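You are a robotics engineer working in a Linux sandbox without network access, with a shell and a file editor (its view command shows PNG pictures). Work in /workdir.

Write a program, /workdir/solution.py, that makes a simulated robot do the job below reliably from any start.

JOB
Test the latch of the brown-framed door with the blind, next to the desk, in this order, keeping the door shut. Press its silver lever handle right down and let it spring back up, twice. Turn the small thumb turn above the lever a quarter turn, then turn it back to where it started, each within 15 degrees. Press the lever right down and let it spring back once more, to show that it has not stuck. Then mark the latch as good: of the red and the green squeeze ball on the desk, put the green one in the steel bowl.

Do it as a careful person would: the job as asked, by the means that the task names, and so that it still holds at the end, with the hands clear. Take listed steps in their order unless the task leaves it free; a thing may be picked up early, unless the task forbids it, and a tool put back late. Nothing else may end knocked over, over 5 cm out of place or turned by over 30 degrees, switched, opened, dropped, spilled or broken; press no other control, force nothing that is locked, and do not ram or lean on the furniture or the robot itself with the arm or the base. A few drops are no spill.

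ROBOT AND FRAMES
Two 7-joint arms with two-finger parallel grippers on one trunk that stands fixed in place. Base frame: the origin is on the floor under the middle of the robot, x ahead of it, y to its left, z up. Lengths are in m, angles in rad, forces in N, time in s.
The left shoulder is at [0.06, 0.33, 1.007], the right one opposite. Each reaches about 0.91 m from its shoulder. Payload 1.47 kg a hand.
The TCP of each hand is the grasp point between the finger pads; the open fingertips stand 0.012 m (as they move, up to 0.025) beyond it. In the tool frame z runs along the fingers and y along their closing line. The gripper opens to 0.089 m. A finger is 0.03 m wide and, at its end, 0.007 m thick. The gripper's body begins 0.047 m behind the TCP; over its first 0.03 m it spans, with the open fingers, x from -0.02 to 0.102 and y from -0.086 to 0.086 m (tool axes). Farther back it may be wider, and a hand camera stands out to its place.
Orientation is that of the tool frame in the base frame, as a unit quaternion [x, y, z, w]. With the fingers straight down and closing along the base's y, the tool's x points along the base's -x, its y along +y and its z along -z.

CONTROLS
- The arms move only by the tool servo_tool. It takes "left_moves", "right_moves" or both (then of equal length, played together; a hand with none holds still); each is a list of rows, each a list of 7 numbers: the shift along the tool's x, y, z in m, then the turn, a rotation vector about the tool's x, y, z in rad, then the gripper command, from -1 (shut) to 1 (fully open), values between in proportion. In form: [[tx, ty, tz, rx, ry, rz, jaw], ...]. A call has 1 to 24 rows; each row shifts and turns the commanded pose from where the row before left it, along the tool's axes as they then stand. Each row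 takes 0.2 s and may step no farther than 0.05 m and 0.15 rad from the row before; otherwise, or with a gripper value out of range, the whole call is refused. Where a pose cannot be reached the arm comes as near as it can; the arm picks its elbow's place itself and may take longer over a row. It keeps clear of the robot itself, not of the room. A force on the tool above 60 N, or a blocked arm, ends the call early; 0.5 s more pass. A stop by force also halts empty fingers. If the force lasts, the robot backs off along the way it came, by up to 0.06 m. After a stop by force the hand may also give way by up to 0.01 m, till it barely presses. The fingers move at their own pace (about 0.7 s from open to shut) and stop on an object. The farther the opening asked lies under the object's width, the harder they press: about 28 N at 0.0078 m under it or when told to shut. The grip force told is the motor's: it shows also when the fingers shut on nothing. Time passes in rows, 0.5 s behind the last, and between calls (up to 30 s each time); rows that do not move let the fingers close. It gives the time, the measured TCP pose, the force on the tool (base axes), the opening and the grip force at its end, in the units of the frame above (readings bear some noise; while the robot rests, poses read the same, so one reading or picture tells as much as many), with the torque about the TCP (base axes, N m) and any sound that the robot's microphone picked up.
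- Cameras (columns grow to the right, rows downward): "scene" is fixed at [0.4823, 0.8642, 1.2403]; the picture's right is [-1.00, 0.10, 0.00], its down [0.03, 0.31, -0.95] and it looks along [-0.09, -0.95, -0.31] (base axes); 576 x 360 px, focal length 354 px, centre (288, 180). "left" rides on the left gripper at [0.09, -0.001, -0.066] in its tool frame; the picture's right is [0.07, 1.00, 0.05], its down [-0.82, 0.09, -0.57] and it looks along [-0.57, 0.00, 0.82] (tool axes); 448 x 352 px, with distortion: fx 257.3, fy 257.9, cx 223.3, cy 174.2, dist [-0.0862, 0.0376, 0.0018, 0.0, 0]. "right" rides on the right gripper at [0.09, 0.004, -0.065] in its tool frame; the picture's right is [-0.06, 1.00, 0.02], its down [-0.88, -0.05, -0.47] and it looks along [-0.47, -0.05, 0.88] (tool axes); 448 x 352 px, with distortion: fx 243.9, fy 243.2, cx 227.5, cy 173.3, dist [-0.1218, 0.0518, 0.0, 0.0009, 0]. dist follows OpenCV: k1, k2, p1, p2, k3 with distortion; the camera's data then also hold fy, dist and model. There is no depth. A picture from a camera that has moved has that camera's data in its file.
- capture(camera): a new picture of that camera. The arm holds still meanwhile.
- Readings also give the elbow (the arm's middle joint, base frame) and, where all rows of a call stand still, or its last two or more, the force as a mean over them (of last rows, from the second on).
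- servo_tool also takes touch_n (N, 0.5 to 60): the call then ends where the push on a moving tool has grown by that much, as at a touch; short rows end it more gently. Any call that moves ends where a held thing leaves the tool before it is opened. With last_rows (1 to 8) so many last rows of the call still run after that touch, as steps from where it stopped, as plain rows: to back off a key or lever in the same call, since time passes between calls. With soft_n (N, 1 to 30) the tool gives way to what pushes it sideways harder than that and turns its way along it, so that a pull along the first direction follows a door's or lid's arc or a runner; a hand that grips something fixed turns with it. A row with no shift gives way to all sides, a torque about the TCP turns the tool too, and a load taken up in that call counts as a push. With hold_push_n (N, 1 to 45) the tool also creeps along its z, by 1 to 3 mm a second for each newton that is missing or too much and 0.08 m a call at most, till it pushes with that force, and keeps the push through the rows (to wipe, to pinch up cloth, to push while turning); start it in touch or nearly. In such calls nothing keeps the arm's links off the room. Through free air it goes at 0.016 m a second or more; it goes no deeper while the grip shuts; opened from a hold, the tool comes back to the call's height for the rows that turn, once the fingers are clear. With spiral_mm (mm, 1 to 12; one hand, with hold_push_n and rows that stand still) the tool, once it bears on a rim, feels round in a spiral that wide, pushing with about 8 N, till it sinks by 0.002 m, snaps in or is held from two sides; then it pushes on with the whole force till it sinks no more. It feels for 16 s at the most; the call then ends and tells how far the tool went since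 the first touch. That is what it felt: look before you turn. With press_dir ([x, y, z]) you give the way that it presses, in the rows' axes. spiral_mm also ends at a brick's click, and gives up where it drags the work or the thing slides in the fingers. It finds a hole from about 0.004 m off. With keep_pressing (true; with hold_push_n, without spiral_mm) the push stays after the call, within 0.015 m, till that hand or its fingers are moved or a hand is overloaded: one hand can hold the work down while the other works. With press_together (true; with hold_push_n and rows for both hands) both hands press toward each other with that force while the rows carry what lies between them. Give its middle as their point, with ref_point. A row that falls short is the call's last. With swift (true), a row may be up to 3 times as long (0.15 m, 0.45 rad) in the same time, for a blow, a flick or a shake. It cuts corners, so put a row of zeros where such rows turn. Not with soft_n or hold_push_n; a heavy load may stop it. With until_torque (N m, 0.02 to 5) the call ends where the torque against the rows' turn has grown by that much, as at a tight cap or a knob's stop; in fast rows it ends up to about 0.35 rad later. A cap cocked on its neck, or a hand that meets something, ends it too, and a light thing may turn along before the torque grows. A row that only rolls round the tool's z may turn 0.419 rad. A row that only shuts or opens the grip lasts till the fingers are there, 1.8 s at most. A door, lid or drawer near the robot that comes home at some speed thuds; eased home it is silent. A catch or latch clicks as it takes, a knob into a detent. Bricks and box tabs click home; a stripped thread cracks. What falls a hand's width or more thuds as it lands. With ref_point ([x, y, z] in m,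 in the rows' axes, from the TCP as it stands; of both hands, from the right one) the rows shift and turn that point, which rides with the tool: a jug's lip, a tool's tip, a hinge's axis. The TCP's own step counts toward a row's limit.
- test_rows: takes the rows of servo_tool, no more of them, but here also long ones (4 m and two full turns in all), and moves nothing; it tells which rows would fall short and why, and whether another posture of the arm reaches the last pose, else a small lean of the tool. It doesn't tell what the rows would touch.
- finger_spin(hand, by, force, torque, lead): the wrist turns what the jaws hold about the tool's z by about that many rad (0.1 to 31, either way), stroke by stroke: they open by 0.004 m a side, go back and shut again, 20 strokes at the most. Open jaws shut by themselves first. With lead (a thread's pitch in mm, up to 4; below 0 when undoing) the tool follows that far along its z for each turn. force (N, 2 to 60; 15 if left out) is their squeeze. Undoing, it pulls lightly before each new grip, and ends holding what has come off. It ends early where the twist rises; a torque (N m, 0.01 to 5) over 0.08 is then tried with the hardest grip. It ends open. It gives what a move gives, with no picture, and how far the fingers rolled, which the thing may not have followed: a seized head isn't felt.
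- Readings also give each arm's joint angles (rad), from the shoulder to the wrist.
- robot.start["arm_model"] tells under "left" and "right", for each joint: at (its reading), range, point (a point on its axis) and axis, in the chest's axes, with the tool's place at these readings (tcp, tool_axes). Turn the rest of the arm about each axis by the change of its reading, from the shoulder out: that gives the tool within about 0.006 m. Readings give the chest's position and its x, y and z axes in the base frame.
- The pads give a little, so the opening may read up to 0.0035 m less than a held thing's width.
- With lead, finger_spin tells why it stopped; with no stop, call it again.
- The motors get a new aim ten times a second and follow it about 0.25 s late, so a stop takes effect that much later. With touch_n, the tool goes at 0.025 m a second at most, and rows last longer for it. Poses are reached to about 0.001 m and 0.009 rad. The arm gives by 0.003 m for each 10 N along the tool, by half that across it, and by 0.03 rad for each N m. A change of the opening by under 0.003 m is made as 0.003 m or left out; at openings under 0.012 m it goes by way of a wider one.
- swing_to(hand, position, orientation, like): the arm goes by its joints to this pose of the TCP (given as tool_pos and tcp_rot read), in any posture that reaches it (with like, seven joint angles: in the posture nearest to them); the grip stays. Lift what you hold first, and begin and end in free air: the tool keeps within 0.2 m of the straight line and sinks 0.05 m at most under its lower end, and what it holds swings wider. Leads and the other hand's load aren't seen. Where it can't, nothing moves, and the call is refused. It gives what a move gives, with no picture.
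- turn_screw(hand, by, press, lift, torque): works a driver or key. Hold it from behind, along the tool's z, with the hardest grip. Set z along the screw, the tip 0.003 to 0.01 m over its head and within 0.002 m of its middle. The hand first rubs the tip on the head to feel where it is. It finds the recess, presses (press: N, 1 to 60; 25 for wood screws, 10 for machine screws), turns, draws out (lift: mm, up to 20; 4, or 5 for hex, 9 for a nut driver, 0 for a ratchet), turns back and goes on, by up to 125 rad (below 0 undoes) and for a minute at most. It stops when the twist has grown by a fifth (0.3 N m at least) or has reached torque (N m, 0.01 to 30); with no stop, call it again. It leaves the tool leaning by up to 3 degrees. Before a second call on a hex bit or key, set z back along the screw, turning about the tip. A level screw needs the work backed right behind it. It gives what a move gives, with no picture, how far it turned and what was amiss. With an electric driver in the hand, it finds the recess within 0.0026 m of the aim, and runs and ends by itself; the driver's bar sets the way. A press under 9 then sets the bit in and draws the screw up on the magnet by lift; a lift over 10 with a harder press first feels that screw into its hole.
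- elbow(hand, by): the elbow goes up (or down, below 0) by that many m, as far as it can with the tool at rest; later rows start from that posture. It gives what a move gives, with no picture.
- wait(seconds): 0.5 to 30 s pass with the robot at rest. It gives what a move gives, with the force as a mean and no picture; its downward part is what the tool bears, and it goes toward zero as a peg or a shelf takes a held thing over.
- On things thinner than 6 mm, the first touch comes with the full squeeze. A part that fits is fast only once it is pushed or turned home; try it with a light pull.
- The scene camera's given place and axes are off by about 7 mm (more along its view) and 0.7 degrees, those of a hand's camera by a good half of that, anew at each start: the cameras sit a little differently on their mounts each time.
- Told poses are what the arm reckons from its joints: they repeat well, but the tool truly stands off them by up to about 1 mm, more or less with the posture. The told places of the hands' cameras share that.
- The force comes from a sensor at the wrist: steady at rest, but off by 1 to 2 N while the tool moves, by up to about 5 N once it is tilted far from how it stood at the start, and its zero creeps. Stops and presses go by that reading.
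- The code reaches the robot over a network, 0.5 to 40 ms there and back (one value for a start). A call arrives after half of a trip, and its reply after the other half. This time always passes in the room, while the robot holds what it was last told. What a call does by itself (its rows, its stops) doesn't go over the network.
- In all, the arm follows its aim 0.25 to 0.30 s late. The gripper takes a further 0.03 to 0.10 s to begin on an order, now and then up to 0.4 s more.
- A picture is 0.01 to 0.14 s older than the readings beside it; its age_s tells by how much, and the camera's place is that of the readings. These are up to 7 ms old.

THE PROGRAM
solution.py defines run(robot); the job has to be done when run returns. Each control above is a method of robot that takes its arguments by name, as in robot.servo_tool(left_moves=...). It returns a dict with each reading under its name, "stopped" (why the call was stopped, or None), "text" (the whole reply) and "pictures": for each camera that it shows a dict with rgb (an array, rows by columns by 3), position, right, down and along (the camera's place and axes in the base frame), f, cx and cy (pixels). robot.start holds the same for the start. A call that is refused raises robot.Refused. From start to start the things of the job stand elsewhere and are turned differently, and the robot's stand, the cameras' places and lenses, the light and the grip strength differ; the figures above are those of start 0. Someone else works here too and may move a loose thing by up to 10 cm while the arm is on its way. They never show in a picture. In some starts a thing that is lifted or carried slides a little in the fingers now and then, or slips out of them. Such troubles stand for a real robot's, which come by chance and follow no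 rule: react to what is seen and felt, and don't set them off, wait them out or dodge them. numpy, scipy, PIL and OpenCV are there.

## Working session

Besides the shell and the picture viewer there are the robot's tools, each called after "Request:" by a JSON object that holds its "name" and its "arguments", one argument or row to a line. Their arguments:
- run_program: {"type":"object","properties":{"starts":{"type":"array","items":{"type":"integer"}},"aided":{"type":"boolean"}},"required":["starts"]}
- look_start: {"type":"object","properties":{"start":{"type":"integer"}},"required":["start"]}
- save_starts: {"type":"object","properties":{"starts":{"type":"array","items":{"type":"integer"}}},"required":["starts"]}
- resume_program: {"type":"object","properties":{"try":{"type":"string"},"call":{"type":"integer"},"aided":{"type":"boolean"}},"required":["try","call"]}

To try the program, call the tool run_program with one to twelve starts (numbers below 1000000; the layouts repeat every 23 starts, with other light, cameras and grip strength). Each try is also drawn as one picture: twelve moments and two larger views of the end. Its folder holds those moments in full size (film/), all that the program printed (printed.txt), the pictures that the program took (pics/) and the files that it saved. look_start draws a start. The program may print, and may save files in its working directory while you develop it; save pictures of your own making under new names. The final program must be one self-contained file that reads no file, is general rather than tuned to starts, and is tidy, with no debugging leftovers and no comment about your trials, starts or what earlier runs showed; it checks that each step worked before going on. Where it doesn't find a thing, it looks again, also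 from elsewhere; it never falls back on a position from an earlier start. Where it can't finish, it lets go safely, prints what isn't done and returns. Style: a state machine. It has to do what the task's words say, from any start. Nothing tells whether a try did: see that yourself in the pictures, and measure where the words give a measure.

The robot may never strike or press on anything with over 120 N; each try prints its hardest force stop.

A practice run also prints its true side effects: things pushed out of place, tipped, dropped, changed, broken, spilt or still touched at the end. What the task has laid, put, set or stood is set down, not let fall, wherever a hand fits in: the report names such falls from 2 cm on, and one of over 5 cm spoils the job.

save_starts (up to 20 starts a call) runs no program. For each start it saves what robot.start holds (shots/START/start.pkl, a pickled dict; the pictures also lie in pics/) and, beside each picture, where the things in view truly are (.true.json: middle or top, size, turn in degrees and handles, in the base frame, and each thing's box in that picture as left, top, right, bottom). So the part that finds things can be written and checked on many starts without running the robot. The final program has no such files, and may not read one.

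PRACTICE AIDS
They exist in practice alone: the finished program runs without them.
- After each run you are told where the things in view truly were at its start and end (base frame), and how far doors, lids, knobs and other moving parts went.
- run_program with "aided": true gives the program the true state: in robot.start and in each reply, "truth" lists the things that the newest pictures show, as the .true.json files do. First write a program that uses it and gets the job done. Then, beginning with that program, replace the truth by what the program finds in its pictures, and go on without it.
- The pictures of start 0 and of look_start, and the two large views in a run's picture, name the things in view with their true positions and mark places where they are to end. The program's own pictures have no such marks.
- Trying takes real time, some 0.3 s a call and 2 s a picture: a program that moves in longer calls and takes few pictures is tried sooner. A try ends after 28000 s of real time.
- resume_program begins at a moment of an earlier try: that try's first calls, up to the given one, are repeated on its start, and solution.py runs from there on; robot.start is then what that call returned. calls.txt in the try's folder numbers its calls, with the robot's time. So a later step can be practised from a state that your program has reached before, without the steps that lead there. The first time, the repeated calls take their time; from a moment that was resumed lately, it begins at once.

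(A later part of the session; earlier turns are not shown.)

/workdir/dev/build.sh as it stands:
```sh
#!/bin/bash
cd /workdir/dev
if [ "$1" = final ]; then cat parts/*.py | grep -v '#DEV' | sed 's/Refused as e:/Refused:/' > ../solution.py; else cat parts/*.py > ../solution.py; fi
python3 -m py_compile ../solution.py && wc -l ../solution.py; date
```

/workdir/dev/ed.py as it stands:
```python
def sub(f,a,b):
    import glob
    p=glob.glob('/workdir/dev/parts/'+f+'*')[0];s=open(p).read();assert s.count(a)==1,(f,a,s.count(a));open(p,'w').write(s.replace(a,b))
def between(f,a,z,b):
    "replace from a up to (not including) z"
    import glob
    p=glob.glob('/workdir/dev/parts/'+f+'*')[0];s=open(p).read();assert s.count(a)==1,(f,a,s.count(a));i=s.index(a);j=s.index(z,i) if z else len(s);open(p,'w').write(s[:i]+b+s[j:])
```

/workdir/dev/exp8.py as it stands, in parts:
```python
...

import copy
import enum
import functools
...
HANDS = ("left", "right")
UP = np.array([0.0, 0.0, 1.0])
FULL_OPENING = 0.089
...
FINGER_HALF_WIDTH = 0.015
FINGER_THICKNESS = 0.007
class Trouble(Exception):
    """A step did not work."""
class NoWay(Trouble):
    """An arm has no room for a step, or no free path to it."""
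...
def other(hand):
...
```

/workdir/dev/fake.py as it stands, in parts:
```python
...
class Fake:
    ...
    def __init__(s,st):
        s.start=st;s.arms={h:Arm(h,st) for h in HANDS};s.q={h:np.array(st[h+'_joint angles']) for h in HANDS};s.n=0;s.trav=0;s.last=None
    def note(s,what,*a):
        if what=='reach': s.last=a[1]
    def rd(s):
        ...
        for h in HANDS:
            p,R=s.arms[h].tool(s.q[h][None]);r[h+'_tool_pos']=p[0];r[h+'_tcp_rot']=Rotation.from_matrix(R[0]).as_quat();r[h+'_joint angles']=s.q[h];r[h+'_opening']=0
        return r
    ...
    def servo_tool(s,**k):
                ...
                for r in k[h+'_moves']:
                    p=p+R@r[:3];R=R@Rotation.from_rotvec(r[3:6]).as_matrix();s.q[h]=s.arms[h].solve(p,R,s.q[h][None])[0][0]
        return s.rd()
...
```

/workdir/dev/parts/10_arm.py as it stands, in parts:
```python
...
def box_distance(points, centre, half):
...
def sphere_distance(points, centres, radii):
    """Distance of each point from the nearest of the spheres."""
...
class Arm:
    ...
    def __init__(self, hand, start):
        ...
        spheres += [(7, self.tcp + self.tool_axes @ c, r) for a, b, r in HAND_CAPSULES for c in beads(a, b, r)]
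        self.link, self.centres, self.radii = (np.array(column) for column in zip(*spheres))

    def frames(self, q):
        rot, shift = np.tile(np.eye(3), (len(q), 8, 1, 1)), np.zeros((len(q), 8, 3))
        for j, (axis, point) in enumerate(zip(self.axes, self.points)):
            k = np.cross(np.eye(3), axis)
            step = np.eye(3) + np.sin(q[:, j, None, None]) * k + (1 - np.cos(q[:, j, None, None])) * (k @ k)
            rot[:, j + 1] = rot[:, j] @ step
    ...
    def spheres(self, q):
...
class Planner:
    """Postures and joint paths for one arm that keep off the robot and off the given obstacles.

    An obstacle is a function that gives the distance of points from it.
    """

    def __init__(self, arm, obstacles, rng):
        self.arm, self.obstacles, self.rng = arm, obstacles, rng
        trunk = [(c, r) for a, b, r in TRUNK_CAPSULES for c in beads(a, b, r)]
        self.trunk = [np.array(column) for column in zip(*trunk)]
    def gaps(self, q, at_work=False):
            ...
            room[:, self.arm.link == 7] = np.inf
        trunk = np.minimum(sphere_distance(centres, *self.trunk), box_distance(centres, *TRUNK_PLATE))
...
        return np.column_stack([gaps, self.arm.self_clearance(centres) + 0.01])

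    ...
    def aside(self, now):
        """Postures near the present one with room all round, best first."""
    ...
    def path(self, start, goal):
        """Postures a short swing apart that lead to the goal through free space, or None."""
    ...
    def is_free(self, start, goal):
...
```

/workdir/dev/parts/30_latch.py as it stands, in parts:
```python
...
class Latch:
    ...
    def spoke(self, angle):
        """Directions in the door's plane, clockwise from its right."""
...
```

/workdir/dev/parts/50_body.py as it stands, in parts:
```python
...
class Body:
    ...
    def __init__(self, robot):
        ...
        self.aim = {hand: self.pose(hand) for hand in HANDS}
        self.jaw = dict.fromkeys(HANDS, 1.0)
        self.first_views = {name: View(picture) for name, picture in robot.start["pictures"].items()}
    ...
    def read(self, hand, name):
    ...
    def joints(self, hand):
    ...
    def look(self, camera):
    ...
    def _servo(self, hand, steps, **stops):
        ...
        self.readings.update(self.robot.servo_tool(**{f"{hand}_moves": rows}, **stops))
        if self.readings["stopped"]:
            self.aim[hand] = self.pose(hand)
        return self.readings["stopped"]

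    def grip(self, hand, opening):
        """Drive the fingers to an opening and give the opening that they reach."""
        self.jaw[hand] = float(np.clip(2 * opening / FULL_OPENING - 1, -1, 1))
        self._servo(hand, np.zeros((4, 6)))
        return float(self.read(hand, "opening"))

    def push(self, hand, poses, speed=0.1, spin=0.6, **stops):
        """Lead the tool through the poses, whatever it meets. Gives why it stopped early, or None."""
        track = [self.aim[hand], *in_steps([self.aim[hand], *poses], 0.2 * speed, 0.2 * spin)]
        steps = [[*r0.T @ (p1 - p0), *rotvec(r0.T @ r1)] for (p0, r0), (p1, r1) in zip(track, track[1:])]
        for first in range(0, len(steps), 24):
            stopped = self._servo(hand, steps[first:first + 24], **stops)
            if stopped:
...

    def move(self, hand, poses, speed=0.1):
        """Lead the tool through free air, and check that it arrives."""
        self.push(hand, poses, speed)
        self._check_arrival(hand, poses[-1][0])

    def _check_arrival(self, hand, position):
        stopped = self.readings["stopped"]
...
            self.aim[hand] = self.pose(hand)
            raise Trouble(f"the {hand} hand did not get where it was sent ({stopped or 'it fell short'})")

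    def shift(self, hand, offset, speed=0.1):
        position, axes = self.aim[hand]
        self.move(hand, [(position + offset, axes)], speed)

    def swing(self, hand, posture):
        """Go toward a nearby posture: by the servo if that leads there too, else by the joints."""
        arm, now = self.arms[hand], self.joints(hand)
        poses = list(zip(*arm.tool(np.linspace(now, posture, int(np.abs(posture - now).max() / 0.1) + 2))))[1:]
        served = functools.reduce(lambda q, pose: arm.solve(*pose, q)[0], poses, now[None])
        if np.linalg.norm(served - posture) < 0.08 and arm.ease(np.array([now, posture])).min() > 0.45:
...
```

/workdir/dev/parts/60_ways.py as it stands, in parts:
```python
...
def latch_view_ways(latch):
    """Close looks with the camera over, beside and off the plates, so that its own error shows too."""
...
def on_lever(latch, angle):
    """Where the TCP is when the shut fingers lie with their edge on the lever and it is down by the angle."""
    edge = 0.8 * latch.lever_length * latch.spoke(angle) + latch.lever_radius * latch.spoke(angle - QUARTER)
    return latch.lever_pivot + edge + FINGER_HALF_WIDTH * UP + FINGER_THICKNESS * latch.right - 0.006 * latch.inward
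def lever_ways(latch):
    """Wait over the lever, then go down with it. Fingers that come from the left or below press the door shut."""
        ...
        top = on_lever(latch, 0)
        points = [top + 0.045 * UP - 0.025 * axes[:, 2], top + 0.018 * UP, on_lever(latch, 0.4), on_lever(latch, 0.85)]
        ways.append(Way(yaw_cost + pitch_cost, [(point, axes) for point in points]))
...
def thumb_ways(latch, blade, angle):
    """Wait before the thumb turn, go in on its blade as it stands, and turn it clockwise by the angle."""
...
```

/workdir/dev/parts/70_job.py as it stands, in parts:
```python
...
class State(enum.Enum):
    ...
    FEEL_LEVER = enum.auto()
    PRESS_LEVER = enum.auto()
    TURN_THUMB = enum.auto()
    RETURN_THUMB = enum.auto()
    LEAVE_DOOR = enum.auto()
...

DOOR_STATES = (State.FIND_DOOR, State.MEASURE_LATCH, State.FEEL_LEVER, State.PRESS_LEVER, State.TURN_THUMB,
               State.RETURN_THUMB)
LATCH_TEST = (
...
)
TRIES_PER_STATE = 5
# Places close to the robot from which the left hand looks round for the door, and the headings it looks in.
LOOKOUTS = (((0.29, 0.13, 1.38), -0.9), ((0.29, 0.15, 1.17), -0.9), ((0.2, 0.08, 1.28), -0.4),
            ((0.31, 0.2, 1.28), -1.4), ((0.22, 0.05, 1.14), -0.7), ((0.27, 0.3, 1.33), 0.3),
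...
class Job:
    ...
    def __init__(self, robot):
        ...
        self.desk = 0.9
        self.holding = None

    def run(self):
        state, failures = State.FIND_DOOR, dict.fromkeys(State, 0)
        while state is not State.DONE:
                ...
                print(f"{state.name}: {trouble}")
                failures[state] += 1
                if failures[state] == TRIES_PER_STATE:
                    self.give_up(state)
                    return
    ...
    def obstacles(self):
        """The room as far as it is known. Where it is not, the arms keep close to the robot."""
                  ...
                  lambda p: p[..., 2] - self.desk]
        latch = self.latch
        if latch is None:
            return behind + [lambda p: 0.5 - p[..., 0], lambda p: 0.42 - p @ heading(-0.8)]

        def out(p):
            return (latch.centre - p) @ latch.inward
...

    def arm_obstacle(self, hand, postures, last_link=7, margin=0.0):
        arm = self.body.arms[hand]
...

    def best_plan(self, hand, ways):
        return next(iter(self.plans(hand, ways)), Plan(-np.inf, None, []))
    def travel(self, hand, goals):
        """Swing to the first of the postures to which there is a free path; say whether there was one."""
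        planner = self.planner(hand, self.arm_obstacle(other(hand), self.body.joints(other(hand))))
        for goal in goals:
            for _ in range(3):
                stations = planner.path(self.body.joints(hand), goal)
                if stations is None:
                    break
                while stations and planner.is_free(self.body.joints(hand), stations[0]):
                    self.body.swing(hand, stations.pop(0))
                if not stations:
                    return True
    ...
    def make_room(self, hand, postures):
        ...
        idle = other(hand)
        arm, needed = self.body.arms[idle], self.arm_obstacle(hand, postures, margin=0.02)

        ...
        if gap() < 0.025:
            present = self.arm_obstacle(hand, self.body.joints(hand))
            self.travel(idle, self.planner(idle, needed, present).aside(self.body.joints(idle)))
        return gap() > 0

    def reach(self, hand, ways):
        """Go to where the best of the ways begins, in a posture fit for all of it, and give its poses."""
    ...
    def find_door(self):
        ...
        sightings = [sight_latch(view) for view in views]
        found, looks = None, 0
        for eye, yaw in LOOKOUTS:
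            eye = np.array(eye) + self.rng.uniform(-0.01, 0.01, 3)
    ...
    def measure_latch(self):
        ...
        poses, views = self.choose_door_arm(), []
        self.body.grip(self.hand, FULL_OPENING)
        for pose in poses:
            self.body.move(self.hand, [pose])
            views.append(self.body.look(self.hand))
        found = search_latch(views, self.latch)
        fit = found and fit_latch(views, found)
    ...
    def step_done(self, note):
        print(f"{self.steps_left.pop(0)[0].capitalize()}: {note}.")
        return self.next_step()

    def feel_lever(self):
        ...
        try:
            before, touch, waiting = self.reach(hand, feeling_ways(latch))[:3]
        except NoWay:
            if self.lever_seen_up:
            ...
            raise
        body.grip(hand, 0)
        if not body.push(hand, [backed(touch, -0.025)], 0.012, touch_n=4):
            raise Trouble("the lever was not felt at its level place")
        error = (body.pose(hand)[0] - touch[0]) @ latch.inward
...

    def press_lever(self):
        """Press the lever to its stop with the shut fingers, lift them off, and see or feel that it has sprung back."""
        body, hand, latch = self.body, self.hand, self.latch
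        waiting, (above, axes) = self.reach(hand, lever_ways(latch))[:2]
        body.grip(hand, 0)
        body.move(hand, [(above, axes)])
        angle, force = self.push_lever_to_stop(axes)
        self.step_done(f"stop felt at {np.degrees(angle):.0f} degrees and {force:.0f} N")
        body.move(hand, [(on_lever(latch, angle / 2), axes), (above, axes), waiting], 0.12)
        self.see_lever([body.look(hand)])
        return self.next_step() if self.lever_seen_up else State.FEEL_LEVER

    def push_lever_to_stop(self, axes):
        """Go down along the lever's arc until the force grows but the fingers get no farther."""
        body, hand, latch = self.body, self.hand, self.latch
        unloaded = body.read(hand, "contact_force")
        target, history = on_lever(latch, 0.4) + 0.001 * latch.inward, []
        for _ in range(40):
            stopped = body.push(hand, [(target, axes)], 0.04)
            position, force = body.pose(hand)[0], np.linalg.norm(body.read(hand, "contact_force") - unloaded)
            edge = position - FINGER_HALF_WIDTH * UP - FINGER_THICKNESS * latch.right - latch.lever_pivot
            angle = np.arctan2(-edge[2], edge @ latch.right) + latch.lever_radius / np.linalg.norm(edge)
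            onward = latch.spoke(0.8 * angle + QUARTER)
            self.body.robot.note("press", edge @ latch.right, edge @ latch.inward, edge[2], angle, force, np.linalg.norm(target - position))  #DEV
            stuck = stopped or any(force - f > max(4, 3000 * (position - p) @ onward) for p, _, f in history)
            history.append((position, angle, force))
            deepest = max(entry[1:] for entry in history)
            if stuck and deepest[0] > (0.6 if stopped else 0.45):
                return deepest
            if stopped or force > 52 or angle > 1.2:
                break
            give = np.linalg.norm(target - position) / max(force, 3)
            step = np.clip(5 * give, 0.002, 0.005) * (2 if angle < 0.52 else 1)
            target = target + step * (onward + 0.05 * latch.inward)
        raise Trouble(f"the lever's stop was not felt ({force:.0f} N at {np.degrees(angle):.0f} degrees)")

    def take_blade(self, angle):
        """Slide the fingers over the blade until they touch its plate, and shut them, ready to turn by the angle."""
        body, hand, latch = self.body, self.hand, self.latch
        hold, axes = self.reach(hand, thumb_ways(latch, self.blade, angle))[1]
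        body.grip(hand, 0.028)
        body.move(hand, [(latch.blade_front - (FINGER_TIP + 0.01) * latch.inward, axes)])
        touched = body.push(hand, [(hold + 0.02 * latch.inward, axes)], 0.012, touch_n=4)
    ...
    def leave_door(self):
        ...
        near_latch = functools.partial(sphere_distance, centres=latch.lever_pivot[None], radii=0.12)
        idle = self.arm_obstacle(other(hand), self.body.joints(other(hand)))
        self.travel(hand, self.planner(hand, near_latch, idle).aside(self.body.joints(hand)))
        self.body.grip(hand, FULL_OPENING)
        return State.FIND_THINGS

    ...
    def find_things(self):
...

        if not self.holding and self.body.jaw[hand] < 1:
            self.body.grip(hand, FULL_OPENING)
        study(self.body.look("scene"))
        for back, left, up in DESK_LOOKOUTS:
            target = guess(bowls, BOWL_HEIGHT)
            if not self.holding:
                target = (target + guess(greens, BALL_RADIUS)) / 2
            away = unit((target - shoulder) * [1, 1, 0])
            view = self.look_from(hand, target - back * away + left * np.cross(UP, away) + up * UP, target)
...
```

View /tmp/m.png

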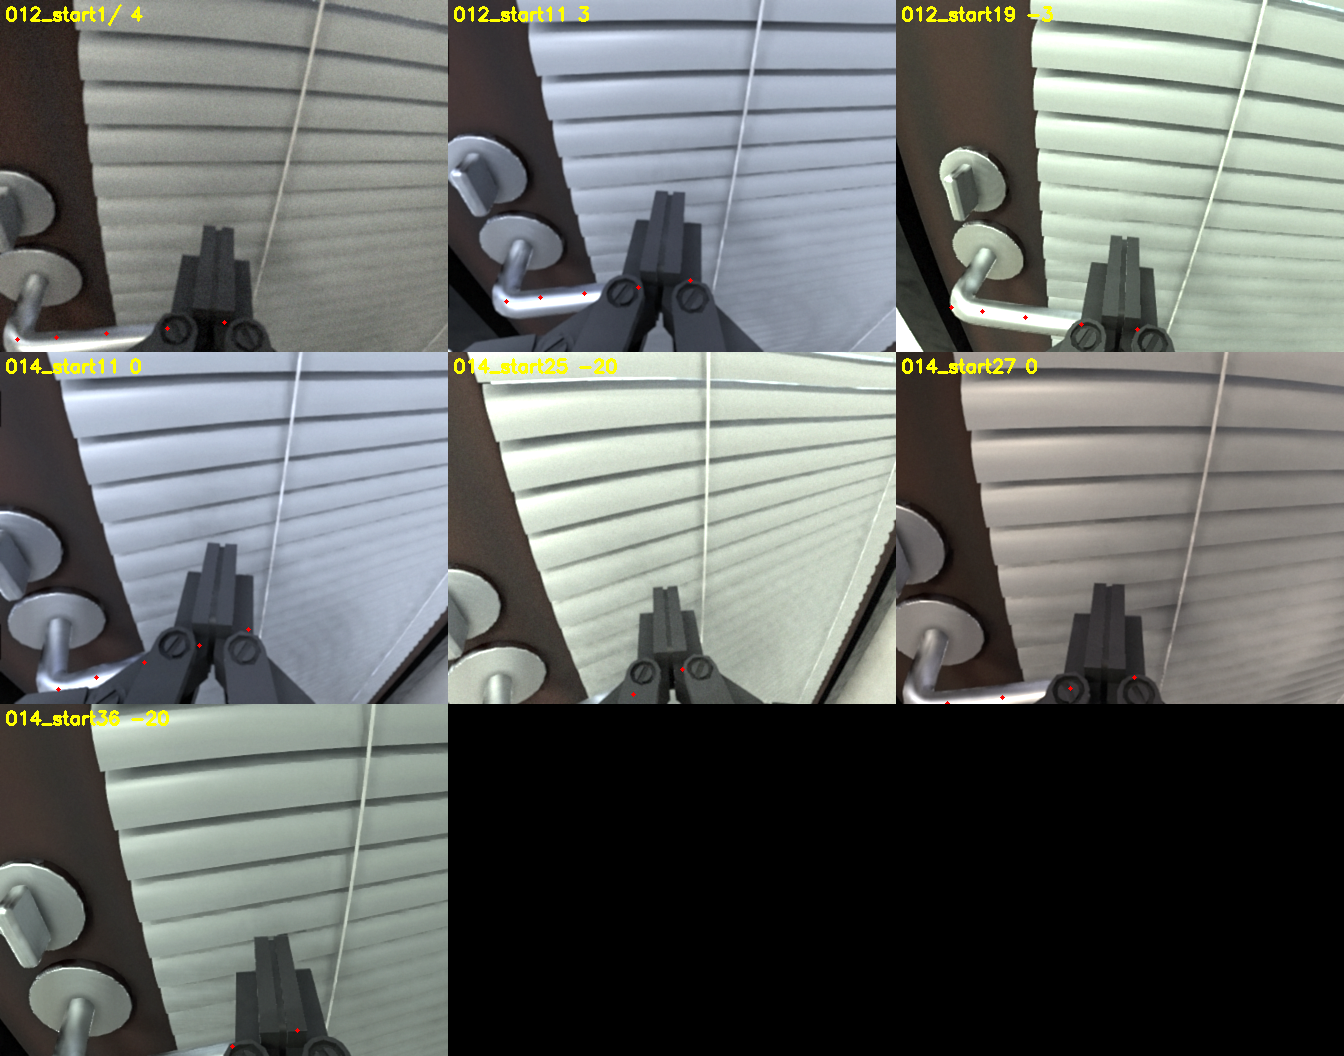

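```bash
cd /workdir/dev && cat > e23.py <<'EOF'
from ed import *
# hand model follows the opening
sub('10','''        self.link, self.centres, self.radii = (np.array(column) for column in zip(*spheres))
''','''        self.link, self.centres, self.radii = (np.array(column) for column in zip(*spheres))
        self.open_hand = (self.centres[self.link == 7] - self.tcp) @ self.tool_axes

    def set_opening(self, opening):
        width = 0.58 + 0.42 * opening / FULL_OPENING
        self.centres[self.link == 7] = self.tcp + self.open_hand * [1, width, 1] @ self.tool_axes.T
''')
sub('10','''    An obstacle is a function that gives the distance of points from it.
    """

    def __init__(self, arm, obstacles, rng):
        self.arm, self.obstacles, self.rng = arm, obstacles, rng
''','''    An obstacle, like the other arm, is given as a function that tells the distance of points from it.
    """

    def __init__(self, arm, other_arm, obstacles, rng):
        self.arm, self.other_arm, self.obstacles, self.rng = arm, other_arm, obstacles, rng
''')
sub('10','''        trunk = np.minimum(sphere_distance(centres, *self.trunk), box_distance(centres, *TRUNK_PLATE))
        gaps = (np.minimum(room, trunk) - self.arm.radii)[:, self.arm.link > 1]
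''','''        robot = sphere_distance(centres, *self.trunk), box_distance(centres, *TRUNK_PLATE), self.other_arm(centres)
        gaps = (np.min([room, *robot], axis=0) - self.arm.radii)[:, self.arm.link > 1]
''')
sub('50','''        self._servo(hand, np.zeros((4, 6)))
        return float(self.read(hand, "opening"))
''','''        self._servo(hand, np.zeros((4, 6)))
        self.arms[hand].set_opening(self.read(hand, "opening"))
        return float(self.read(hand, "opening"))

    def set_fingers(self, hand, opening):
        """Bring empty fingers to an opening, unless they have it."""
        if abs(self.read(hand, "opening") - opening) > 0.003:
            self.grip(hand, opening)
''')
between('50','    def move(self','    def shift(','''    def move(self, hand, poses, speed=0.1):
        """Lead the tool through free air, and check that it arrives.

        After a stop under load the robot's aim differs from the pose that it tells, so make up what is missing.
        """
        self.push(hand, poses, speed)
        for _ in range(3):
            if self.readings["stopped"] or np.linalg.norm(self.pose(hand)[0] - poses[-1][0]) < 0.003:
                break
            self.aim[hand] = self.pose(hand)
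            self.push(hand, poses[-1:], speed)
        self._check_arrival(hand, poses[-1][0])

    def _check_arrival(self, hand, position):
        stopped = self.readings["stopped"]
        if stopped or np.linalg.norm(self.pose(hand)[0] - position) > 0.01:
            self.aim[hand] = self.pose(hand)
            raise Trouble(f"the {hand} arm was {stopped}") if stopped else NoWay(f"the {hand} hand fell short")

''')
between('70','    def arm_obstacle(','    def best_plan(','''    def arm_obstacle(self, hand, postures=None, last_link=7, margin=ARM_MARGIN):
        """An arm up to a link as an obstacle, in the postures or else as it stands."""
        arm = self.body.arms[hand]
        chosen = arm.link <= last_link
        centres = arm.spheres(self.body.joints(hand)[None] if postures is None else postures)[:, chosen]
        radii = np.tile(arm.radii[chosen], len(centres)) + margin
        return functools.partial(sphere_distance, centres=centres.reshape(-1, 3), radii=radii)

    def planner(self, hand, *more, last_link=7):
        other_arm = self.arm_obstacle(other(hand), last_link=last_link)
        return Planner(self.body.arms[hand], other_arm, self.obstacles() + list(more), self.rng)

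    def plans(self, hand, ways):
        """Plans that take it that the other arm will make room. After setbacks, other ways get their chance."""
        ways = [Way(way.penalty + self.rng.uniform(0, 0.3 * self.setbacks), way.poses) for way in ways]
        return self.planner(hand, last_link=0).plans(ways, self.body.joints(hand))

''')
sub('70','''        planner = self.planner(hand, self.arm_obstacle(other(hand), self.body.joints(other(hand))))
        for goal in goals:
            for _ in range(3):
                stations = planner.path(self.body.joints(hand), goal)
                if stations is None:
                    break
                while stations and planner.is_free(self.body.joints(hand), stations[0]):
                    self.body.swing(hand, stations.pop(0))
''','''        planner = self.planner(hand)
        for goal in goals:
            for _ in range(3):
                stations = planner.path(self.body.joints(hand), goal)
                if stations is None:
                    break
                with contextlib.suppress(NoWay):
                    while stations and planner.is_free(self.body.joints(hand), stations[0]):
                        self.body.swing(hand, stations[0])
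                        del stations[0]
''')
sub('00','import copy\n','import contextlib\nimport copy\n')
sub('70','''self.arm_obstacle(hand, postures, margin=0.02)''','''self.arm_obstacle(hand, postures, margin=2 * ARM_MARGIN)''')
sub('70','''            present = self.arm_obstacle(hand, self.body.joints(hand))
            self.travel(idle, self.planner(idle, needed, present).aside(self.body.joints(idle)))
''','''            self.travel(idle, self.planner(idle, needed).aside(self.body.joints(idle)))
''')
sub('70','''        idle = self.arm_obstacle(other(hand), self.body.joints(other(hand)))
        self.travel(hand, self.planner(hand, near_latch, idle).aside(self.body.joints(hand)))
        self.body.grip(hand, FULL_OPENING)
''','''        self.travel(hand, self.planner(hand, near_latch).aside(self.body.joints(hand)))
''')
sub('70','TRIES_PER_STATE = 5\n','TRIES_PER_STATE = 5\nARM_MARGIN = 0.015  # the robot keeps its arms this much farther from each other than the planner keeps them from things\n')
sub('70','''        self.holding = None

    def run(self):''','''        self.holding = None
        self.setbacks = 0

    def run(self):''')
sub('70','''                failures[state] += 1
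''','''                failures[state] += 1
                self.setbacks = failures[state] - 1
''')
sub('70','''        print(f"{self.steps_left.pop(0)[0].capitalize()}: {note}.")
''','''        print(f"{self.steps_left.pop(0)[0].capitalize()}: {note}.")
        self.setbacks = 0
''')
sub('70','''        found, looks = None, 0
''','''        found, looks = None, 0
''')
sub('70','''        latch = self.latch
        looks = latch_view_ways(latch)
''','''        latch = self.latch
        for hand in HANDS:
            self.body.set_fingers(hand, 0)
        looks = latch_view_ways(latch)
''')
sub('70','''        self.body.grip(self.hand, FULL_OPENING)
        for pose in poses:
            self.body.move(self.hand, [pose])
            views.append(self.body.look(self.hand))
''','''        self.body.set_fingers(self.hand, 0.06)
        for pose in poses:
            with contextlib.suppress(NoWay):
                self.body.move(self.hand, [pose])
            views.append(self.body.look(self.hand))
''')
sub('70','''        try:
            before, touch, waiting''','''        body.set_fingers(hand, 0)
        try:
            before, touch, waiting''')
sub('70','''            raise
        body.grip(hand, 0)
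''','''            raise
''')
between('70','    def press_lever(','    def take_blade(','''    def press_lever(self):
        """Press the lever to its stop with the edge of the shut fingers, and lift them off."""
        body, hand, latch = self.body, self.hand, self.latch
        body.set_fingers(hand, 0)
        waiting, (above, axes) = self.reach(hand, lever_ways(latch))[:2]
        body.move(hand, [(above, axes)])
        self.lever_seen_up = False
        angle, force = self.push_lever_to_stop(axes)
        self.step_done(f"stop felt, after {np.degrees(angle):.0f} degrees and {force:.0f} N")
        body.move(hand, [(on_lever(latch, angle / 2), axes), (above, axes)], 0.12)
        body.move(hand, [waiting])
        return State.CHECK_LEVER

    def push_lever_to_stop(self, axes):
        """Go down along the lever's arc until the force grows but the fingers get no farther."""
        body, hand, latch = self.body, self.hand, self.latch
        unloaded, top = body.read(hand, "contact_force"), on_lever(latch, 0)
        target, history = on_lever(latch, 0.4) + 0.001 * latch.inward, []
        for _ in range(40):
            stopped = body.push(hand, [(target, axes)], 0.04)
            position, force = body.pose(hand)[0], np.linalg.norm(body.read(hand, "contact_force") - unloaded)
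            edge = position - FINGER_HALF_WIDTH * UP - FINGER_THICKNESS * latch.right - latch.lever_pivot
            angle = np.arctan2(-edge[2], edge @ latch.right) + latch.lever_radius / np.linalg.norm(edge)
            onward, lag = latch.spoke(0.8 * angle + QUARTER) + 0.05 * latch.inward, np.linalg.norm(target - position)
            self.body.robot.note("press", edge @ latch.right, edge @ latch.inward, edge[2], angle, force, lag)  #DEV
            stuck = any(force - f > max(4, 3000 * (position - p) @ onward) for p, f in history)
            if stuck and angle > 0.45:
                return angle, force
            if stopped or force > 52 or angle > 1.2:
                break
            if lag > GREATEST_LAG:
                stopped = body.push(hand, [(target + 0.05 * onward, axes)], 0.02, touch_n=12)
                print("shove", stopped, body.readings["text"][-200:])  #DEV
                if stopped and "blocked" not in stopped:
                    return angle, force
                break
            history.append((position, force))
            step = np.clip(5 * lag / max(force, 3), 0.002, 0.005) * (2 if angle < 0.52 else 1)
            target = target + step * onward + np.clip((top - position) @ latch.inward, 0, 0.001) * latch.inward
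        raise Trouble(f"the lever's stop was not felt ({force:.0f} N at {np.degrees(angle):.0f} degrees)")

    def check_lever(self):
        """See that the lever has sprung back: from where the hand is, else from farther off, else by touch."""
        self.see_lever([self.body.look(self.hand)])
        if not self.lever_seen_up:
            self.reach(self.hand, [Way(way.penalty, way.poses[:1]) for way in latch_view_ways(self.latch)])
            self.see_lever([self.body.look(self.hand)])
        return self.next_step() if self.lever_seen_up else State.FEEL_LEVER

''')
sub('70','''        hold, axes = self.reach(hand, thumb_ways(latch, self.blade, angle))[1]
        body.grip(hand, 0.028)
''','''        body.set_fingers(hand, 0)
        hold, axes = self.reach(hand, thumb_ways(latch, self.blade, angle))[1]
        body.set_fingers(hand, 0.028)
''')
sub('70','''    PRESS_LEVER = enum.auto()
''','''    PRESS_LEVER = enum.auto()
    CHECK_LEVER = enum.auto()
''')
sub('70','''State.PRESS_LEVER, State.TURN_THUMB,
               State.RETURN_THUMB)''','''State.PRESS_LEVER, State.CHECK_LEVER,
               State.TURN_THUMB, State.RETURN_THUMB)''')
sub('70','TRIES_PER_STATE = 5\n','TRIES_PER_STATE = 5\nGREATEST_LAG = 0.028  # an arm that gives way by much more than this at the end of a call counts as blocked\n')
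sub('70','''        if not self.holding and self.body.jaw[hand] < 1:
            self.body.grip(hand, FULL_OPENING)
''','''        if not self.holding:
            self.body.set_fingers(hand, FULL_OPENING)
''')
sub('70','''        body.grip(hand, FULL_OPENING)
        poses = self.reach(hand, ways[hand])''','''        body.set_fingers(hand, FULL_OPENING)
        poses = self.reach(hand, ways[hand])''')
sub('60','top + 0.045 * UP - 0.025 * axes[:, 2]','top + 0.028 * UP - 0.03 * axes[:, 2]')
sub('60','edge = 0.8 * latch.lever_length','edge = 0.82 * latch.lever_length')
s=open('fake.py').read()
s=s.replace("r[h+'_opening']=0","r[h+'_opening']=s.op[h]").replace("s.last=None\n    def note","s.last=None;s.op=dict.fromkeys(HANDS,.089)\n    def note").replace("                    p=p+R@r[:3];","                    s.op[h]=(r[6]+1)*.0445;p=p+R@r[:3];")
open('fake.py','w').write(s)
EOF
python3 e23.py; export OMP_NUM_THREADS=1 OPENBLAS_NUM_THREADS=1 DOOR=1
(for n in 0 0.02 0.04; do echo near $n; NEAR=$n python3 fake.py 16 13 4 ; done > /tmp/a.txt 2>&1 &  for n in 0 0.03 ; do echo near $n; NEAR=$n python3 fake.py 11 2 5 6 18; done > /tmp/b.txt 2>&1; wait); cat /tmp/a.txt /tmp/b.txt; ./build.sh
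```

```text
near 0
16 look:9(1.8) left view4:4(1.1) F:0(1.5) L:0(1.5) L:0(1.5) T:4(1.8) L:5(1.1) TROUBLE  18s
13 look:10(1.8) right view4:6(1.1) F:0(1.4) L:0(1.5) L:0(1.5) T:0(2.1) L:0(1.5) TROUBLE  12s
4 look:6(1.8) left view4:8(1.1) F:0(1.3) L:0(1.3) L:0(1.3) T:0(2.2) L:0(1.3) TROUBLE  16s
near 0.02
16 look:9(1.8) left view4:4(1.1) F:0(1.2) L:0(1.2) L:0(1.2) T:5(1.8) L:5(0.8) TROUBLE  18s
13 look:10(1.8) left view13:8(1.3) F:0(1.7) L:0(1.8) L:0(1.8) T:0(2.0) L:0(1.7) TROUBLE  13s
4 look:6(1.8) left view4:8(1.0) F:0(1.2) L:0(1.2) L:0(1.2) T:0(2.2) L:0(1.2) TROUBLE  19s
near 0.04
16 look:9(1.8) left view4:4(1.1) nofeel TROUBLE the left arm has no free way to its next place 14s
13 look:10(1.8) left view13:7(1.5) F:0(1.9) L:0(1.9) L:0(1.9) T:0(2.2) L:0(1.9) TROUBLE  14s
4 look:6(1.8) left view13:5(1.1) F:4(1.3) L:0(1.4) L:0(1.4) T:6(1.8) L:3(1.0) TROUBLE  21s
near 0
11 look:5(2.1) right view4:6(0.7) F:0(1.5) L:2(1.5) L:0(1.7) T:8(1.1) L:6(1.3) TROUBLE  14s
2 look:6(2.0) right view13:7(1.1) F:0(1.4) L:0(1.5) L:0(1.5) T:0(1.8) L:0(1.4) TROUBLE  11s
5 look:6(2.0) left view13:6(1.5) F:0(1.8) L:0(1.9) L:0(1.9) T:0(2.2) L:0(1.9) TROUBLE  13s
6 look:5(2.0) left view13:7(1.3) F:0(1.5) L:0(1.5) L:0(1.5) T:0(2.2) L:0(1.5) TROUBLE  15s
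18 look:6(2.0) left view13:6(1.3) F:0(1.6) L:0(1.6) L:0(1.6) T:0(1.9) L:0(1.6) TROUBLE  13s
near 0.03
11 look:5(2.1) right view4:5(0.7) F:2(1.5) L:0(1.5) L:0(1.5) T:5(0.8) L:6(1.2) TROUBLE  12s
2 look:6(2.0) right view13:4(1.0) F:1(1.3) L:0(1.4) L:0(1.4) T:0(1.9) L:0(1.3) TROUBLE  13s
5 look:6(2.0) left view13:8(1.3) F:0(1.7) L:0(1.8) L:0(1.8) T:0(2.2) L:0(1.7) TROUBLE  15s
6 look:5(2.0) left view13:8(1.1) F:0(1.3) L:0(1.4) L:0(1.4) T:1(2.1) L:0(1.3) TROUBLE  18s
18 look:6(2.0) left view13:8(1.4) F:0(1.7) L:0(1.8) L:0(1.8) T:0(2.2) L:0(1.8) TROUBLE  15s
1532 ../solution.py
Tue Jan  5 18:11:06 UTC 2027
```

```bash
cd /workdir/dev && cat > e24.py <<'EOF'
from ed import *
sub('50','''        for _ in range(3):
            if self.readings["stopped"] or np.linalg.norm(self.pose(hand)[0] - poses[-1][0]) < 0.003:
                break
            self.aim[hand] = self.pose(hand)
            self.push(hand, poses[-1:], speed)
''','''        for _ in range(3):
            self.aim_unsure[hand] &= np.linalg.norm(self.pose(hand)[0] - poses[-1][0]) > 0.003
            if self.aim_unsure[hand] and not self.readings["stopped"]:
                self.aim[hand] = self.pose(hand)
                self.push(hand, poses[-1:], speed)
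''')
sub('50','''        if self.readings["stopped"]:
            self.aim[hand] = self.pose(hand)
''','''        if self.readings["stopped"]:
            self.aim[hand], self.aim_unsure[hand] = self.pose(hand), True
''')
sub('50','''            self.aim[hand] = self.pose(hand)
            raise Trouble(f"the {hand} arm was''','''            self.aim[hand], self.aim_unsure[hand] = self.pose(hand), True
            raise Trouble(f"the {hand} arm was''')
sub('50','''        self.jaw = dict''','''        self.aim_unsure = dict.fromkeys(HANDS, False)
        self.jaw = dict''')
EOF
python3 e24.py; ./build.sh
```

```text
1533 ../solution.py
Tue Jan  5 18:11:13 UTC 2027
```

Request:
{"name": "run_program", "arguments": {
  "starts": [16,39,36,27,1]
}}

```text
start 16: the program ran to its end; ended at 214 s after 146 calls; force stops 0; side effects: none; picture: runs/018_start16/film.png
truly, at the start (base frame, m): courtyard door lever middle [0.283, -0.402, 1.014], turned to -0.0 degrees (shut 0.0, open 40.0); courtyard door thumb turn middle [0.362, -0.401, 1.078], turned to -0.0 degrees (shut 0.0, open 90.0); green squeeze ball middle [0.336, 0.212, 0.771]; steel finger bath bowl middle [0.5, 0.17, 0.768], turned 34.0 degrees; courtyard door middle [0.132, -0.618, 1.103], turned to 0.0 degrees (shut 0.0, open 80.0)
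truly, at the end (base frame, m): courtyard door lever middle [0.283, -0.402, 1.014], turned to -0.0 degrees (shut 0.0, open 40.0); courtyard door thumb turn middle [0.362, -0.401, 1.078], turned to -0.0 degrees (shut 0.0, open 90.0); green squeeze ball middle [0.501, 0.17, 0.775]; steel finger bath bowl middle [0.5, 0.17, 0.768], turned 34.0 degrees; red squeeze ball middle [0.445, 0.313, 0.771]; right desk drawer middle [0.507, 0.343, 0.666], slid to 0.0 (shut 0.0, open 0.312); courtyard door middle [0.132, -0.618, 1.103], turned to -0.0 degrees (shut 0.0, open 80.0)
truly, parts that move: courtyard door lever turns from 0 (shut) to 40 (open) degrees: -0 at the start, -0 to 40 on the way, -0 at the end; courtyard door thumb turn turns from 0 (shut) to 90 (open) degrees: -0 at the start, -0 to 90 on the way, -0 at the end; courtyard door turns from 0 (shut) to 80 (open) degrees: 0 at the start, 0 to 0 on the way, -0 at the end; right desk drawer slides from 0 (shut) to 312 (open) mm: 0 at the start, 0 to 0 on the way, 0 at the end
rough Thing(centre=array([ 0.33486342, -0.4074291 ,  1.07892031]), size=np.float64(0.06522756489466405)) -47.0
Thumb turn at [ 0.3347 -0.4041  1.0791]; the door faces -47.1 degrees.
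The lever is seen at 2 degrees.
The thumb turn is seen at 0 degrees.
felt 0.0046
First press of the lever: stop felt, after 40 degrees and 32 N.
The lever is seen at -1 degrees.
Second press of the lever: stop felt, after 40 degrees and 29 N.
The lever is seen at -2 degrees.
touch 0.0007068989689995571
Quarter turn of the thumb turn: turned by 90 degrees.
The thumb turn is seen at 1 degrees.
Turning the thumb turn back: seen 1 degrees from where it started.
Last press of the lever: stop felt, after 40 degrees and 28 N.
The lever is seen at 0 degrees.
Green ball at [0.335 0.21  0.772], bowl's rim at [0.499 0.169 0.796].
grip 0.0431 3.9
lowered 0.0004
The ball lies 7 mm from the middle of the bowl.
Done: the latch is tested and the green ball lies in the bowl.

start 39: the program ran to its end; ended at 249 s after 161 calls; force stops 0; side effects: none; picture: runs/018_start39/film.png
truly, at the start (base frame, m): courtyard door lever middle [0.283, -0.402, 1.014], turned to -0.0 degrees (shut 0.0, open 40.0); courtyard door thumb turn middle [0.362, -0.401, 1.078], turned to -0.0 degrees (shut 0.0, open 90.0); green squeeze ball middle [0.336, 0.212, 0.771]; steel finger bath bowl middle [0.5, 0.17, 0.768], turned 34.0 degrees; courtyard door middle [0.132, -0.618, 1.103], turned to 0.0 degrees (shut 0.0, open 80.0)
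truly, at the end (base frame, m): courtyard door lever middle [0.283, -0.402, 1.014], turned to -0.0 degrees (shut 0.0, open 40.0); courtyard door thumb turn middle [0.362, -0.401, 1.078], turned to -0.0 degrees (shut 0.0, open 90.0); green squeeze ball middle [0.505, 0.169, 0.775]; steel finger bath bowl middle [0.5, 0.17, 0.768], turned 34.0 degrees; red squeeze ball middle [0.445, 0.313, 0.771]; courtyard door middle [0.132, -0.618, 1.103], turned to -0.0 degrees (shut 0.0, open 80.0)
truly, parts that move: courtyard door lever turns from 0 (shut) to 40 (open) degrees: -0 at the start, -0 to 37.8 on the way, -0 at the end; courtyard door thumb turn turns from 0 (shut) to 90 (open) degrees: -0 at the start, -0 to 88.8 on the way, -0 at the end; courtyard door turns from 0 (shut) to 80 (open) degrees: 0 at the start, 0 to 0 on the way, -0 at the end; right desk drawer slides from 0 (shut) to 312 (open) mm: 0 at the start, 0 to 0 on the way, 0 at the end; laptop lid turns from 0 (shut) to 115 (open) degrees: -0 at the start, -0 to -0 on the way, -0 at the end
rough Thing(centre=array([ 0.33852773, -0.40679091,  1.07781452]), size=np.float64(0.06603140866497652)) -47.5
Thumb turn at [ 0.3351 -0.4076  1.0787]; the door faces -47.6 degrees.
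The lever is seen at 0 degrees.
The thumb turn is seen at -1 degrees.
felt 0.002
shove stopped in row 6 (left hand): the force on the tool changed by as much as was asked; the commanded pose now lies on the row's line, as far along as the tool got 1], [-0.0004, 0.0001, 1.0]]
heard: thud
stopped in row 6 (left hand): the force on the tool changed by as much as was asked; the commanded pose now lies on the row's line, as far along as the tool got
First press of the lever: stop felt, after 39 degrees and 31 N.
The lever is seen at -20 degrees.
The lever is seen at 0 degrees.
shove stopped in row 6 (left hand): the force on the tool changed by as much as was asked; the commanded pose now lies on the row's line, as far along as the tool got  0.0], [-0.0004, 0.0, 1.0]]
heard: thud
stopped in row 6 (left hand): the force on the tool changed by as much as was asked; the commanded pose now lies on the row's line, as far along as the tool got
Second press of the lever: stop felt, after 38 degrees and 32 N.
The lever is seen at -11 degrees.
The lever is seen at 0 degrees.
touch 7.14270811941313e-05
Quarter turn of the thumb turn: turned by 89 degrees.
The thumb turn is seen at 0 degrees.
Turning the thumb turn back: seen 1 degrees from where it started.
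next plan
shove stopped in row 6 (left hand): the force on the tool changed by as much as was asked; the commanded pose now lies on the row's line, as far along as the tool got 1], [-0.0004, 0.0001, 1.0]]
heard: thud
stopped in row 6 (left hand): the force on the tool changed by as much as was asked; the commanded pose now lies on the row's line, as far along as the tool got
Last press of the lever: stop felt, after 39 degrees and 33 N.
The lever is seen at -20 degrees.
The lever is seen at 0 degrees.
Green ball at [0.34  0.212 0.758], bowl's rim at [0.508 0.168 0.782].
grip 0.0449 3.4
lowered 0.0003
The ball lies 1 mm from the middle of the bowl.
Done: the latch is tested and the green ball lies in the bowl.

start 36: the program ran to its end; ended at 292 s after 222 calls; force stops 0; side effects: none; picture: runs/018_start36/film.png
truly, at the start (base frame, m): courtyard door lever middle [0.31, -0.482, 1.196], turned to -0.0 degrees (shut 0.0, open 40.0); courtyard door thumb turn middle [0.401, -0.479, 1.272], turned to -0.0 degrees (shut 0.0, open 90.0); green squeeze ball middle [0.359, 0.227, 0.909]; steel finger bath bowl middle [0.466, 0.107, 0.909], turned 122.0 degrees; red squeeze ball middle [0.483, 0.345, 0.909]
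truly, at the end (base frame, m): courtyard door lever middle [0.309, -0.481, 1.196], turned to -0.0 degrees (shut 0.0, open 40.0); courtyard door thumb turn middle [0.4, -0.478, 1.272], turned to -0.0 degrees (shut 0.0, open 90.0); green squeeze ball middle [0.467, 0.108, 0.914]; steel finger bath bowl middle [0.466, 0.107, 0.909], turned 122.0 degrees; courtyard door middle [0.139, -0.733, 1.301], turned to 0.1 degrees (shut 0.0, open 80.0)
truly, parts that move: courtyard door lever turns from 0 (shut) to 40 (open) degrees: -0 at the start, -0 to 40 on the way, -0 at the end; courtyard door thumb turn turns from 0 (shut) to 90 (open) degrees: -0 at the start, -0 to 88.6 on the way, -0 at the end; courtyard door turns from 0 (shut) to 80 (open) degrees: 0 at the start, 0 to 0.1 on the way, 0.1 at the end; right desk drawer slides from 0 (shut) to 359 (open) mm: -0 at the start, -0 to -0 on the way, -0 at the end
rough Thing(centre=array([ 0.36251446, -0.47793496,  1.28119468]), size=np.float64(0.08061201664759939)) -46.0
Thumb turn at [ 0.3706 -0.4888  1.2718]; the door faces -46.1 degrees.
The lever is seen at 1 degrees.
The thumb turn is seen at -1 degrees.
felt -0.0003
First press of the lever: stop felt, after 41 degrees and 56 N.
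The lever is seen at -20 degrees.
The lever is seen at 0 degrees.
Second press of the lever: stop felt, after 41 degrees and 55 N.
The lever is seen at -20 degrees.
The lever is seen at 0 degrees.
touch 0.0007984950465120128
Quarter turn of the thumb turn: turned by 89 degrees.
The thumb turn is seen at 0 degrees.
Turning the thumb turn back: seen 1 degrees from where it started.
PRESS_LEVER: the lever's stop was not felt (54 N at 41 degrees)
Thumb turn at [ 0.3704 -0.4885  1.2718]; the door faces -46.1 degrees.
The lever is seen at 2 degrees.
The thumb turn is seen at -1 degrees.
felt 0.0001
PRESS_LEVER: the lever's stop was not felt (52 N at 41 degrees)
Thumb turn at [ 0.3711 -0.4882  1.2719]; the door faces -46.5 degrees.
The lever is seen at 1 degrees.
The thumb turn is seen at 0 degrees.
felt 0.0005
Last press of the lever: stop felt, after 41 degrees and 35 N.
The lever is seen at -20 degrees.
The lever is seen at 0 degrees.
Green ball at [0.356 0.228 0.911], bowl's rim at [0.463 0.109 0.942].
grip 0.054 3.4
lowered 0.0038
The ball lies 11 mm from the middle of the bowl.
Done: the latch is tested and the green ball lies in the bowl.

start 27: the program ran to its end; ended at 184 s after 123 calls; force stops 0; side effects: none; picture: runs/018_start27/film.png
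truly, at the start (base frame, m): courtyard door lever middle [0.265, -0.444, 1.147], turned to -0.0 degrees (shut 0.0, open 40.0); courtyard door thumb turn middle [0.355, -0.45, 1.221], turned to -0.0 degrees (shut 0.0, open 90.0); green squeeze ball middle [0.381, 0.251, 0.872]; steel finger bath bowl middle [0.687, 0.014, 0.869], turned 52.0 degrees; red squeeze ball middle [0.514, 0.356, 0.872]; courtyard door middle [0.073, -0.676, 1.249], turned to 0.0 degrees (shut 0.0, open 80.0)
truly, at the end (base frame, m): courtyard door lever middle [0.264, -0.443, 1.147], turned to -0.0 degrees (shut 0.0, open 40.0); courtyard door thumb turn middle [0.354, -0.448, 1.221], turned to 0.2 degrees (shut 0.0, open 90.0); green squeeze ball middle [0.698, 0.013, 0.878]; steel finger bath bowl middle [0.689, 0.016, 0.869], turned 53.0 degrees; courtyard door middle [0.072, -0.675, 1.249], turned to 0.2 degrees (shut 0.0, open 80.0); red squeeze ball middle [0.514, 0.356, 0.872]
truly, parts that move: courtyard door lever turns from 0 (shut) to 40 (open) degrees: -0 at the start, -0 to 40 on the way, -0 at the end; courtyard door thumb turn turns from 0 (shut) to 90 (open) degrees: -0 at the start, -0 to 89.8 on the way, 0.2 at the end; courtyard door turns from 0 (shut) to 80 (open) degrees: 0 at the start, 0 to 0.2 on the way, 0.2 at the end; right desk drawer slides from 0 (shut) to 356 (open) mm: -0 at the start, -0 to -0 on the way, -0 at the end
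rough Thing(centre=array([ 0.33051995, -0.44373188,  1.22388073]), size=np.float64(0.07808295401332063)) -51.75
Thumb turn at [ 0.3255 -0.4568  1.2201]; the door faces -52.1 degrees.
The lever is seen at 0 degrees.
The thumb turn is seen at 0 degrees.
felt -0.0014
First press of the lever: stop felt, after 41 degrees and 27 N.
The lever is seen at 0 degrees.
Second press of the lever: stop felt, after 41 degrees and 25 N.
The lever is seen at 0 degrees.
touch 0.0005353710084888535
Quarter turn of the thumb turn: turned by 90 degrees.
The thumb turn is seen at 1 degrees.
Turning the thumb turn back: seen 1 degrees from where it started.
Last press of the lever: stop felt, after 41 degrees and 28 N.
The lever is seen at 1 degrees.
Green ball at [0.381 0.248 0.863], bowl's rim at [0.691 0.008 0.887].
grip 0.0516 3.6
lowered 0.0037
The ball lies 4 mm from the middle of the bowl.
Done: the latch is tested and the green ball lies in the bowl.

start 1: the program ran to its end; ended at 195 s after 134 calls; force stops 0; side effects: none; picture: runs/018_start1/film.png
truly, at the start (base frame, m): courtyard door lever middle [0.373, -0.39, 0.928], turned to -0.0 degrees (shut 0.0, open 40.0); courtyard door thumb turn middle [0.451, -0.385, 0.988], turned to -0.0 degrees (shut 0.0, open 90.0); green squeeze ball middle [0.387, 0.227, 0.708]; steel finger bath bowl middle [0.644, 0.087, 0.702], turned -5.0 degrees; courtyard door middle [0.236, -0.615, 1.01], turned to 0.0 degrees (shut 0.0, open 80.0); door blind wand middle [0.077, -0.715, 1.536], turned to 0.0 degrees (shut 0.0, open 180.0)
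truly, at the end (base frame, m): courtyard door lever middle [0.373, -0.39, 0.928], turned to -0.0 degrees (shut 0.0, open 40.0); courtyard door thumb turn middle [0.451, -0.385, 0.988], turned to 0.2 degrees (shut 0.0, open 90.0); green squeeze ball middle [0.647, 0.082, 0.712]; steel finger bath bowl middle [0.644, 0.087, 0.702], turned -5.0 degrees; red squeeze ball middle [0.489, 0.334, 0.708]
truly, parts that move: courtyard door lever turns from 0 (shut) to 40 (open) degrees: -0 at the start, -0 to 40 on the way, -0 at the end; courtyard door thumb turn turns from 0 (shut) to 90 (open) degrees: -0 at the start, -0 to 90 on the way, 0.2 at the end; courtyard door turns from 0 (shut) to 80 (open) degrees: 0 at the start, 0 to 0 on the way, -0 at the end; door blind wand turns from 0 (shut) to 180 (open) degrees: 0 at the start, 0 to 0 on the way, 0 at the end
rough Thing(centre=array([ 0.42742078, -0.39295316,  0.9870183 ]), size=np.float64(0.06291873016487093)) -44.0
Thumb turn at [ 0.4253 -0.3928  0.9879]; the door faces -44.1 degrees.
The lever is seen at 1 degrees.
The thumb turn is seen at 0 degrees.
felt 0.0022
First press of the lever: stop felt, after 41 degrees and 33 N.
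The lever is seen at -1 degrees.
shove stopped in row 5 (left hand): the force on the tool changed by as much as was asked; the commanded pose now lies on the row's line, as far along as the tool got , [0.0, 1.0, 0.0], [-0.0004, 0.0, 1.0]]
stopped in row 5 (left hand): the force on the tool changed by as much as was asked; the commanded pose now lies on the row's line, as far along as the tool got
Second press of the lever: stop felt, after 41 degrees and 32 N.
The lever is seen at 0 degrees.
touch -6.059103544637257e-05
Quarter turn of the thumb turn: turned by 90 degrees.
The thumb turn is seen at 1 degrees.
Turning the thumb turn back: seen 1 degrees from where it started.
shove stopped in row 5 (left hand): the force on the tool changed by as much as was asked; the commanded pose now lies on the row's line, as far along as the tool got , [0.0, 1.0, 0.0], [-0.0004, 0.0, 1.0]]
stopped in row 5 (left hand): the force on the tool changed by as much as was asked; the commanded pose now lies on the row's line, as far along as the tool got
Last press of the lever: stop felt, after 41 degrees and 30 N.
The lever is seen at -1 degrees.
Green ball at [0.389 0.226 0.702], bowl's rim at [0.649 0.081 0.715].
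grip 0.0455 2.9
lowered 0.0008
The ball lies 26 mm from the middle of the bowl.
Done: the latch is tested and the green ball lies in the bowl.
```

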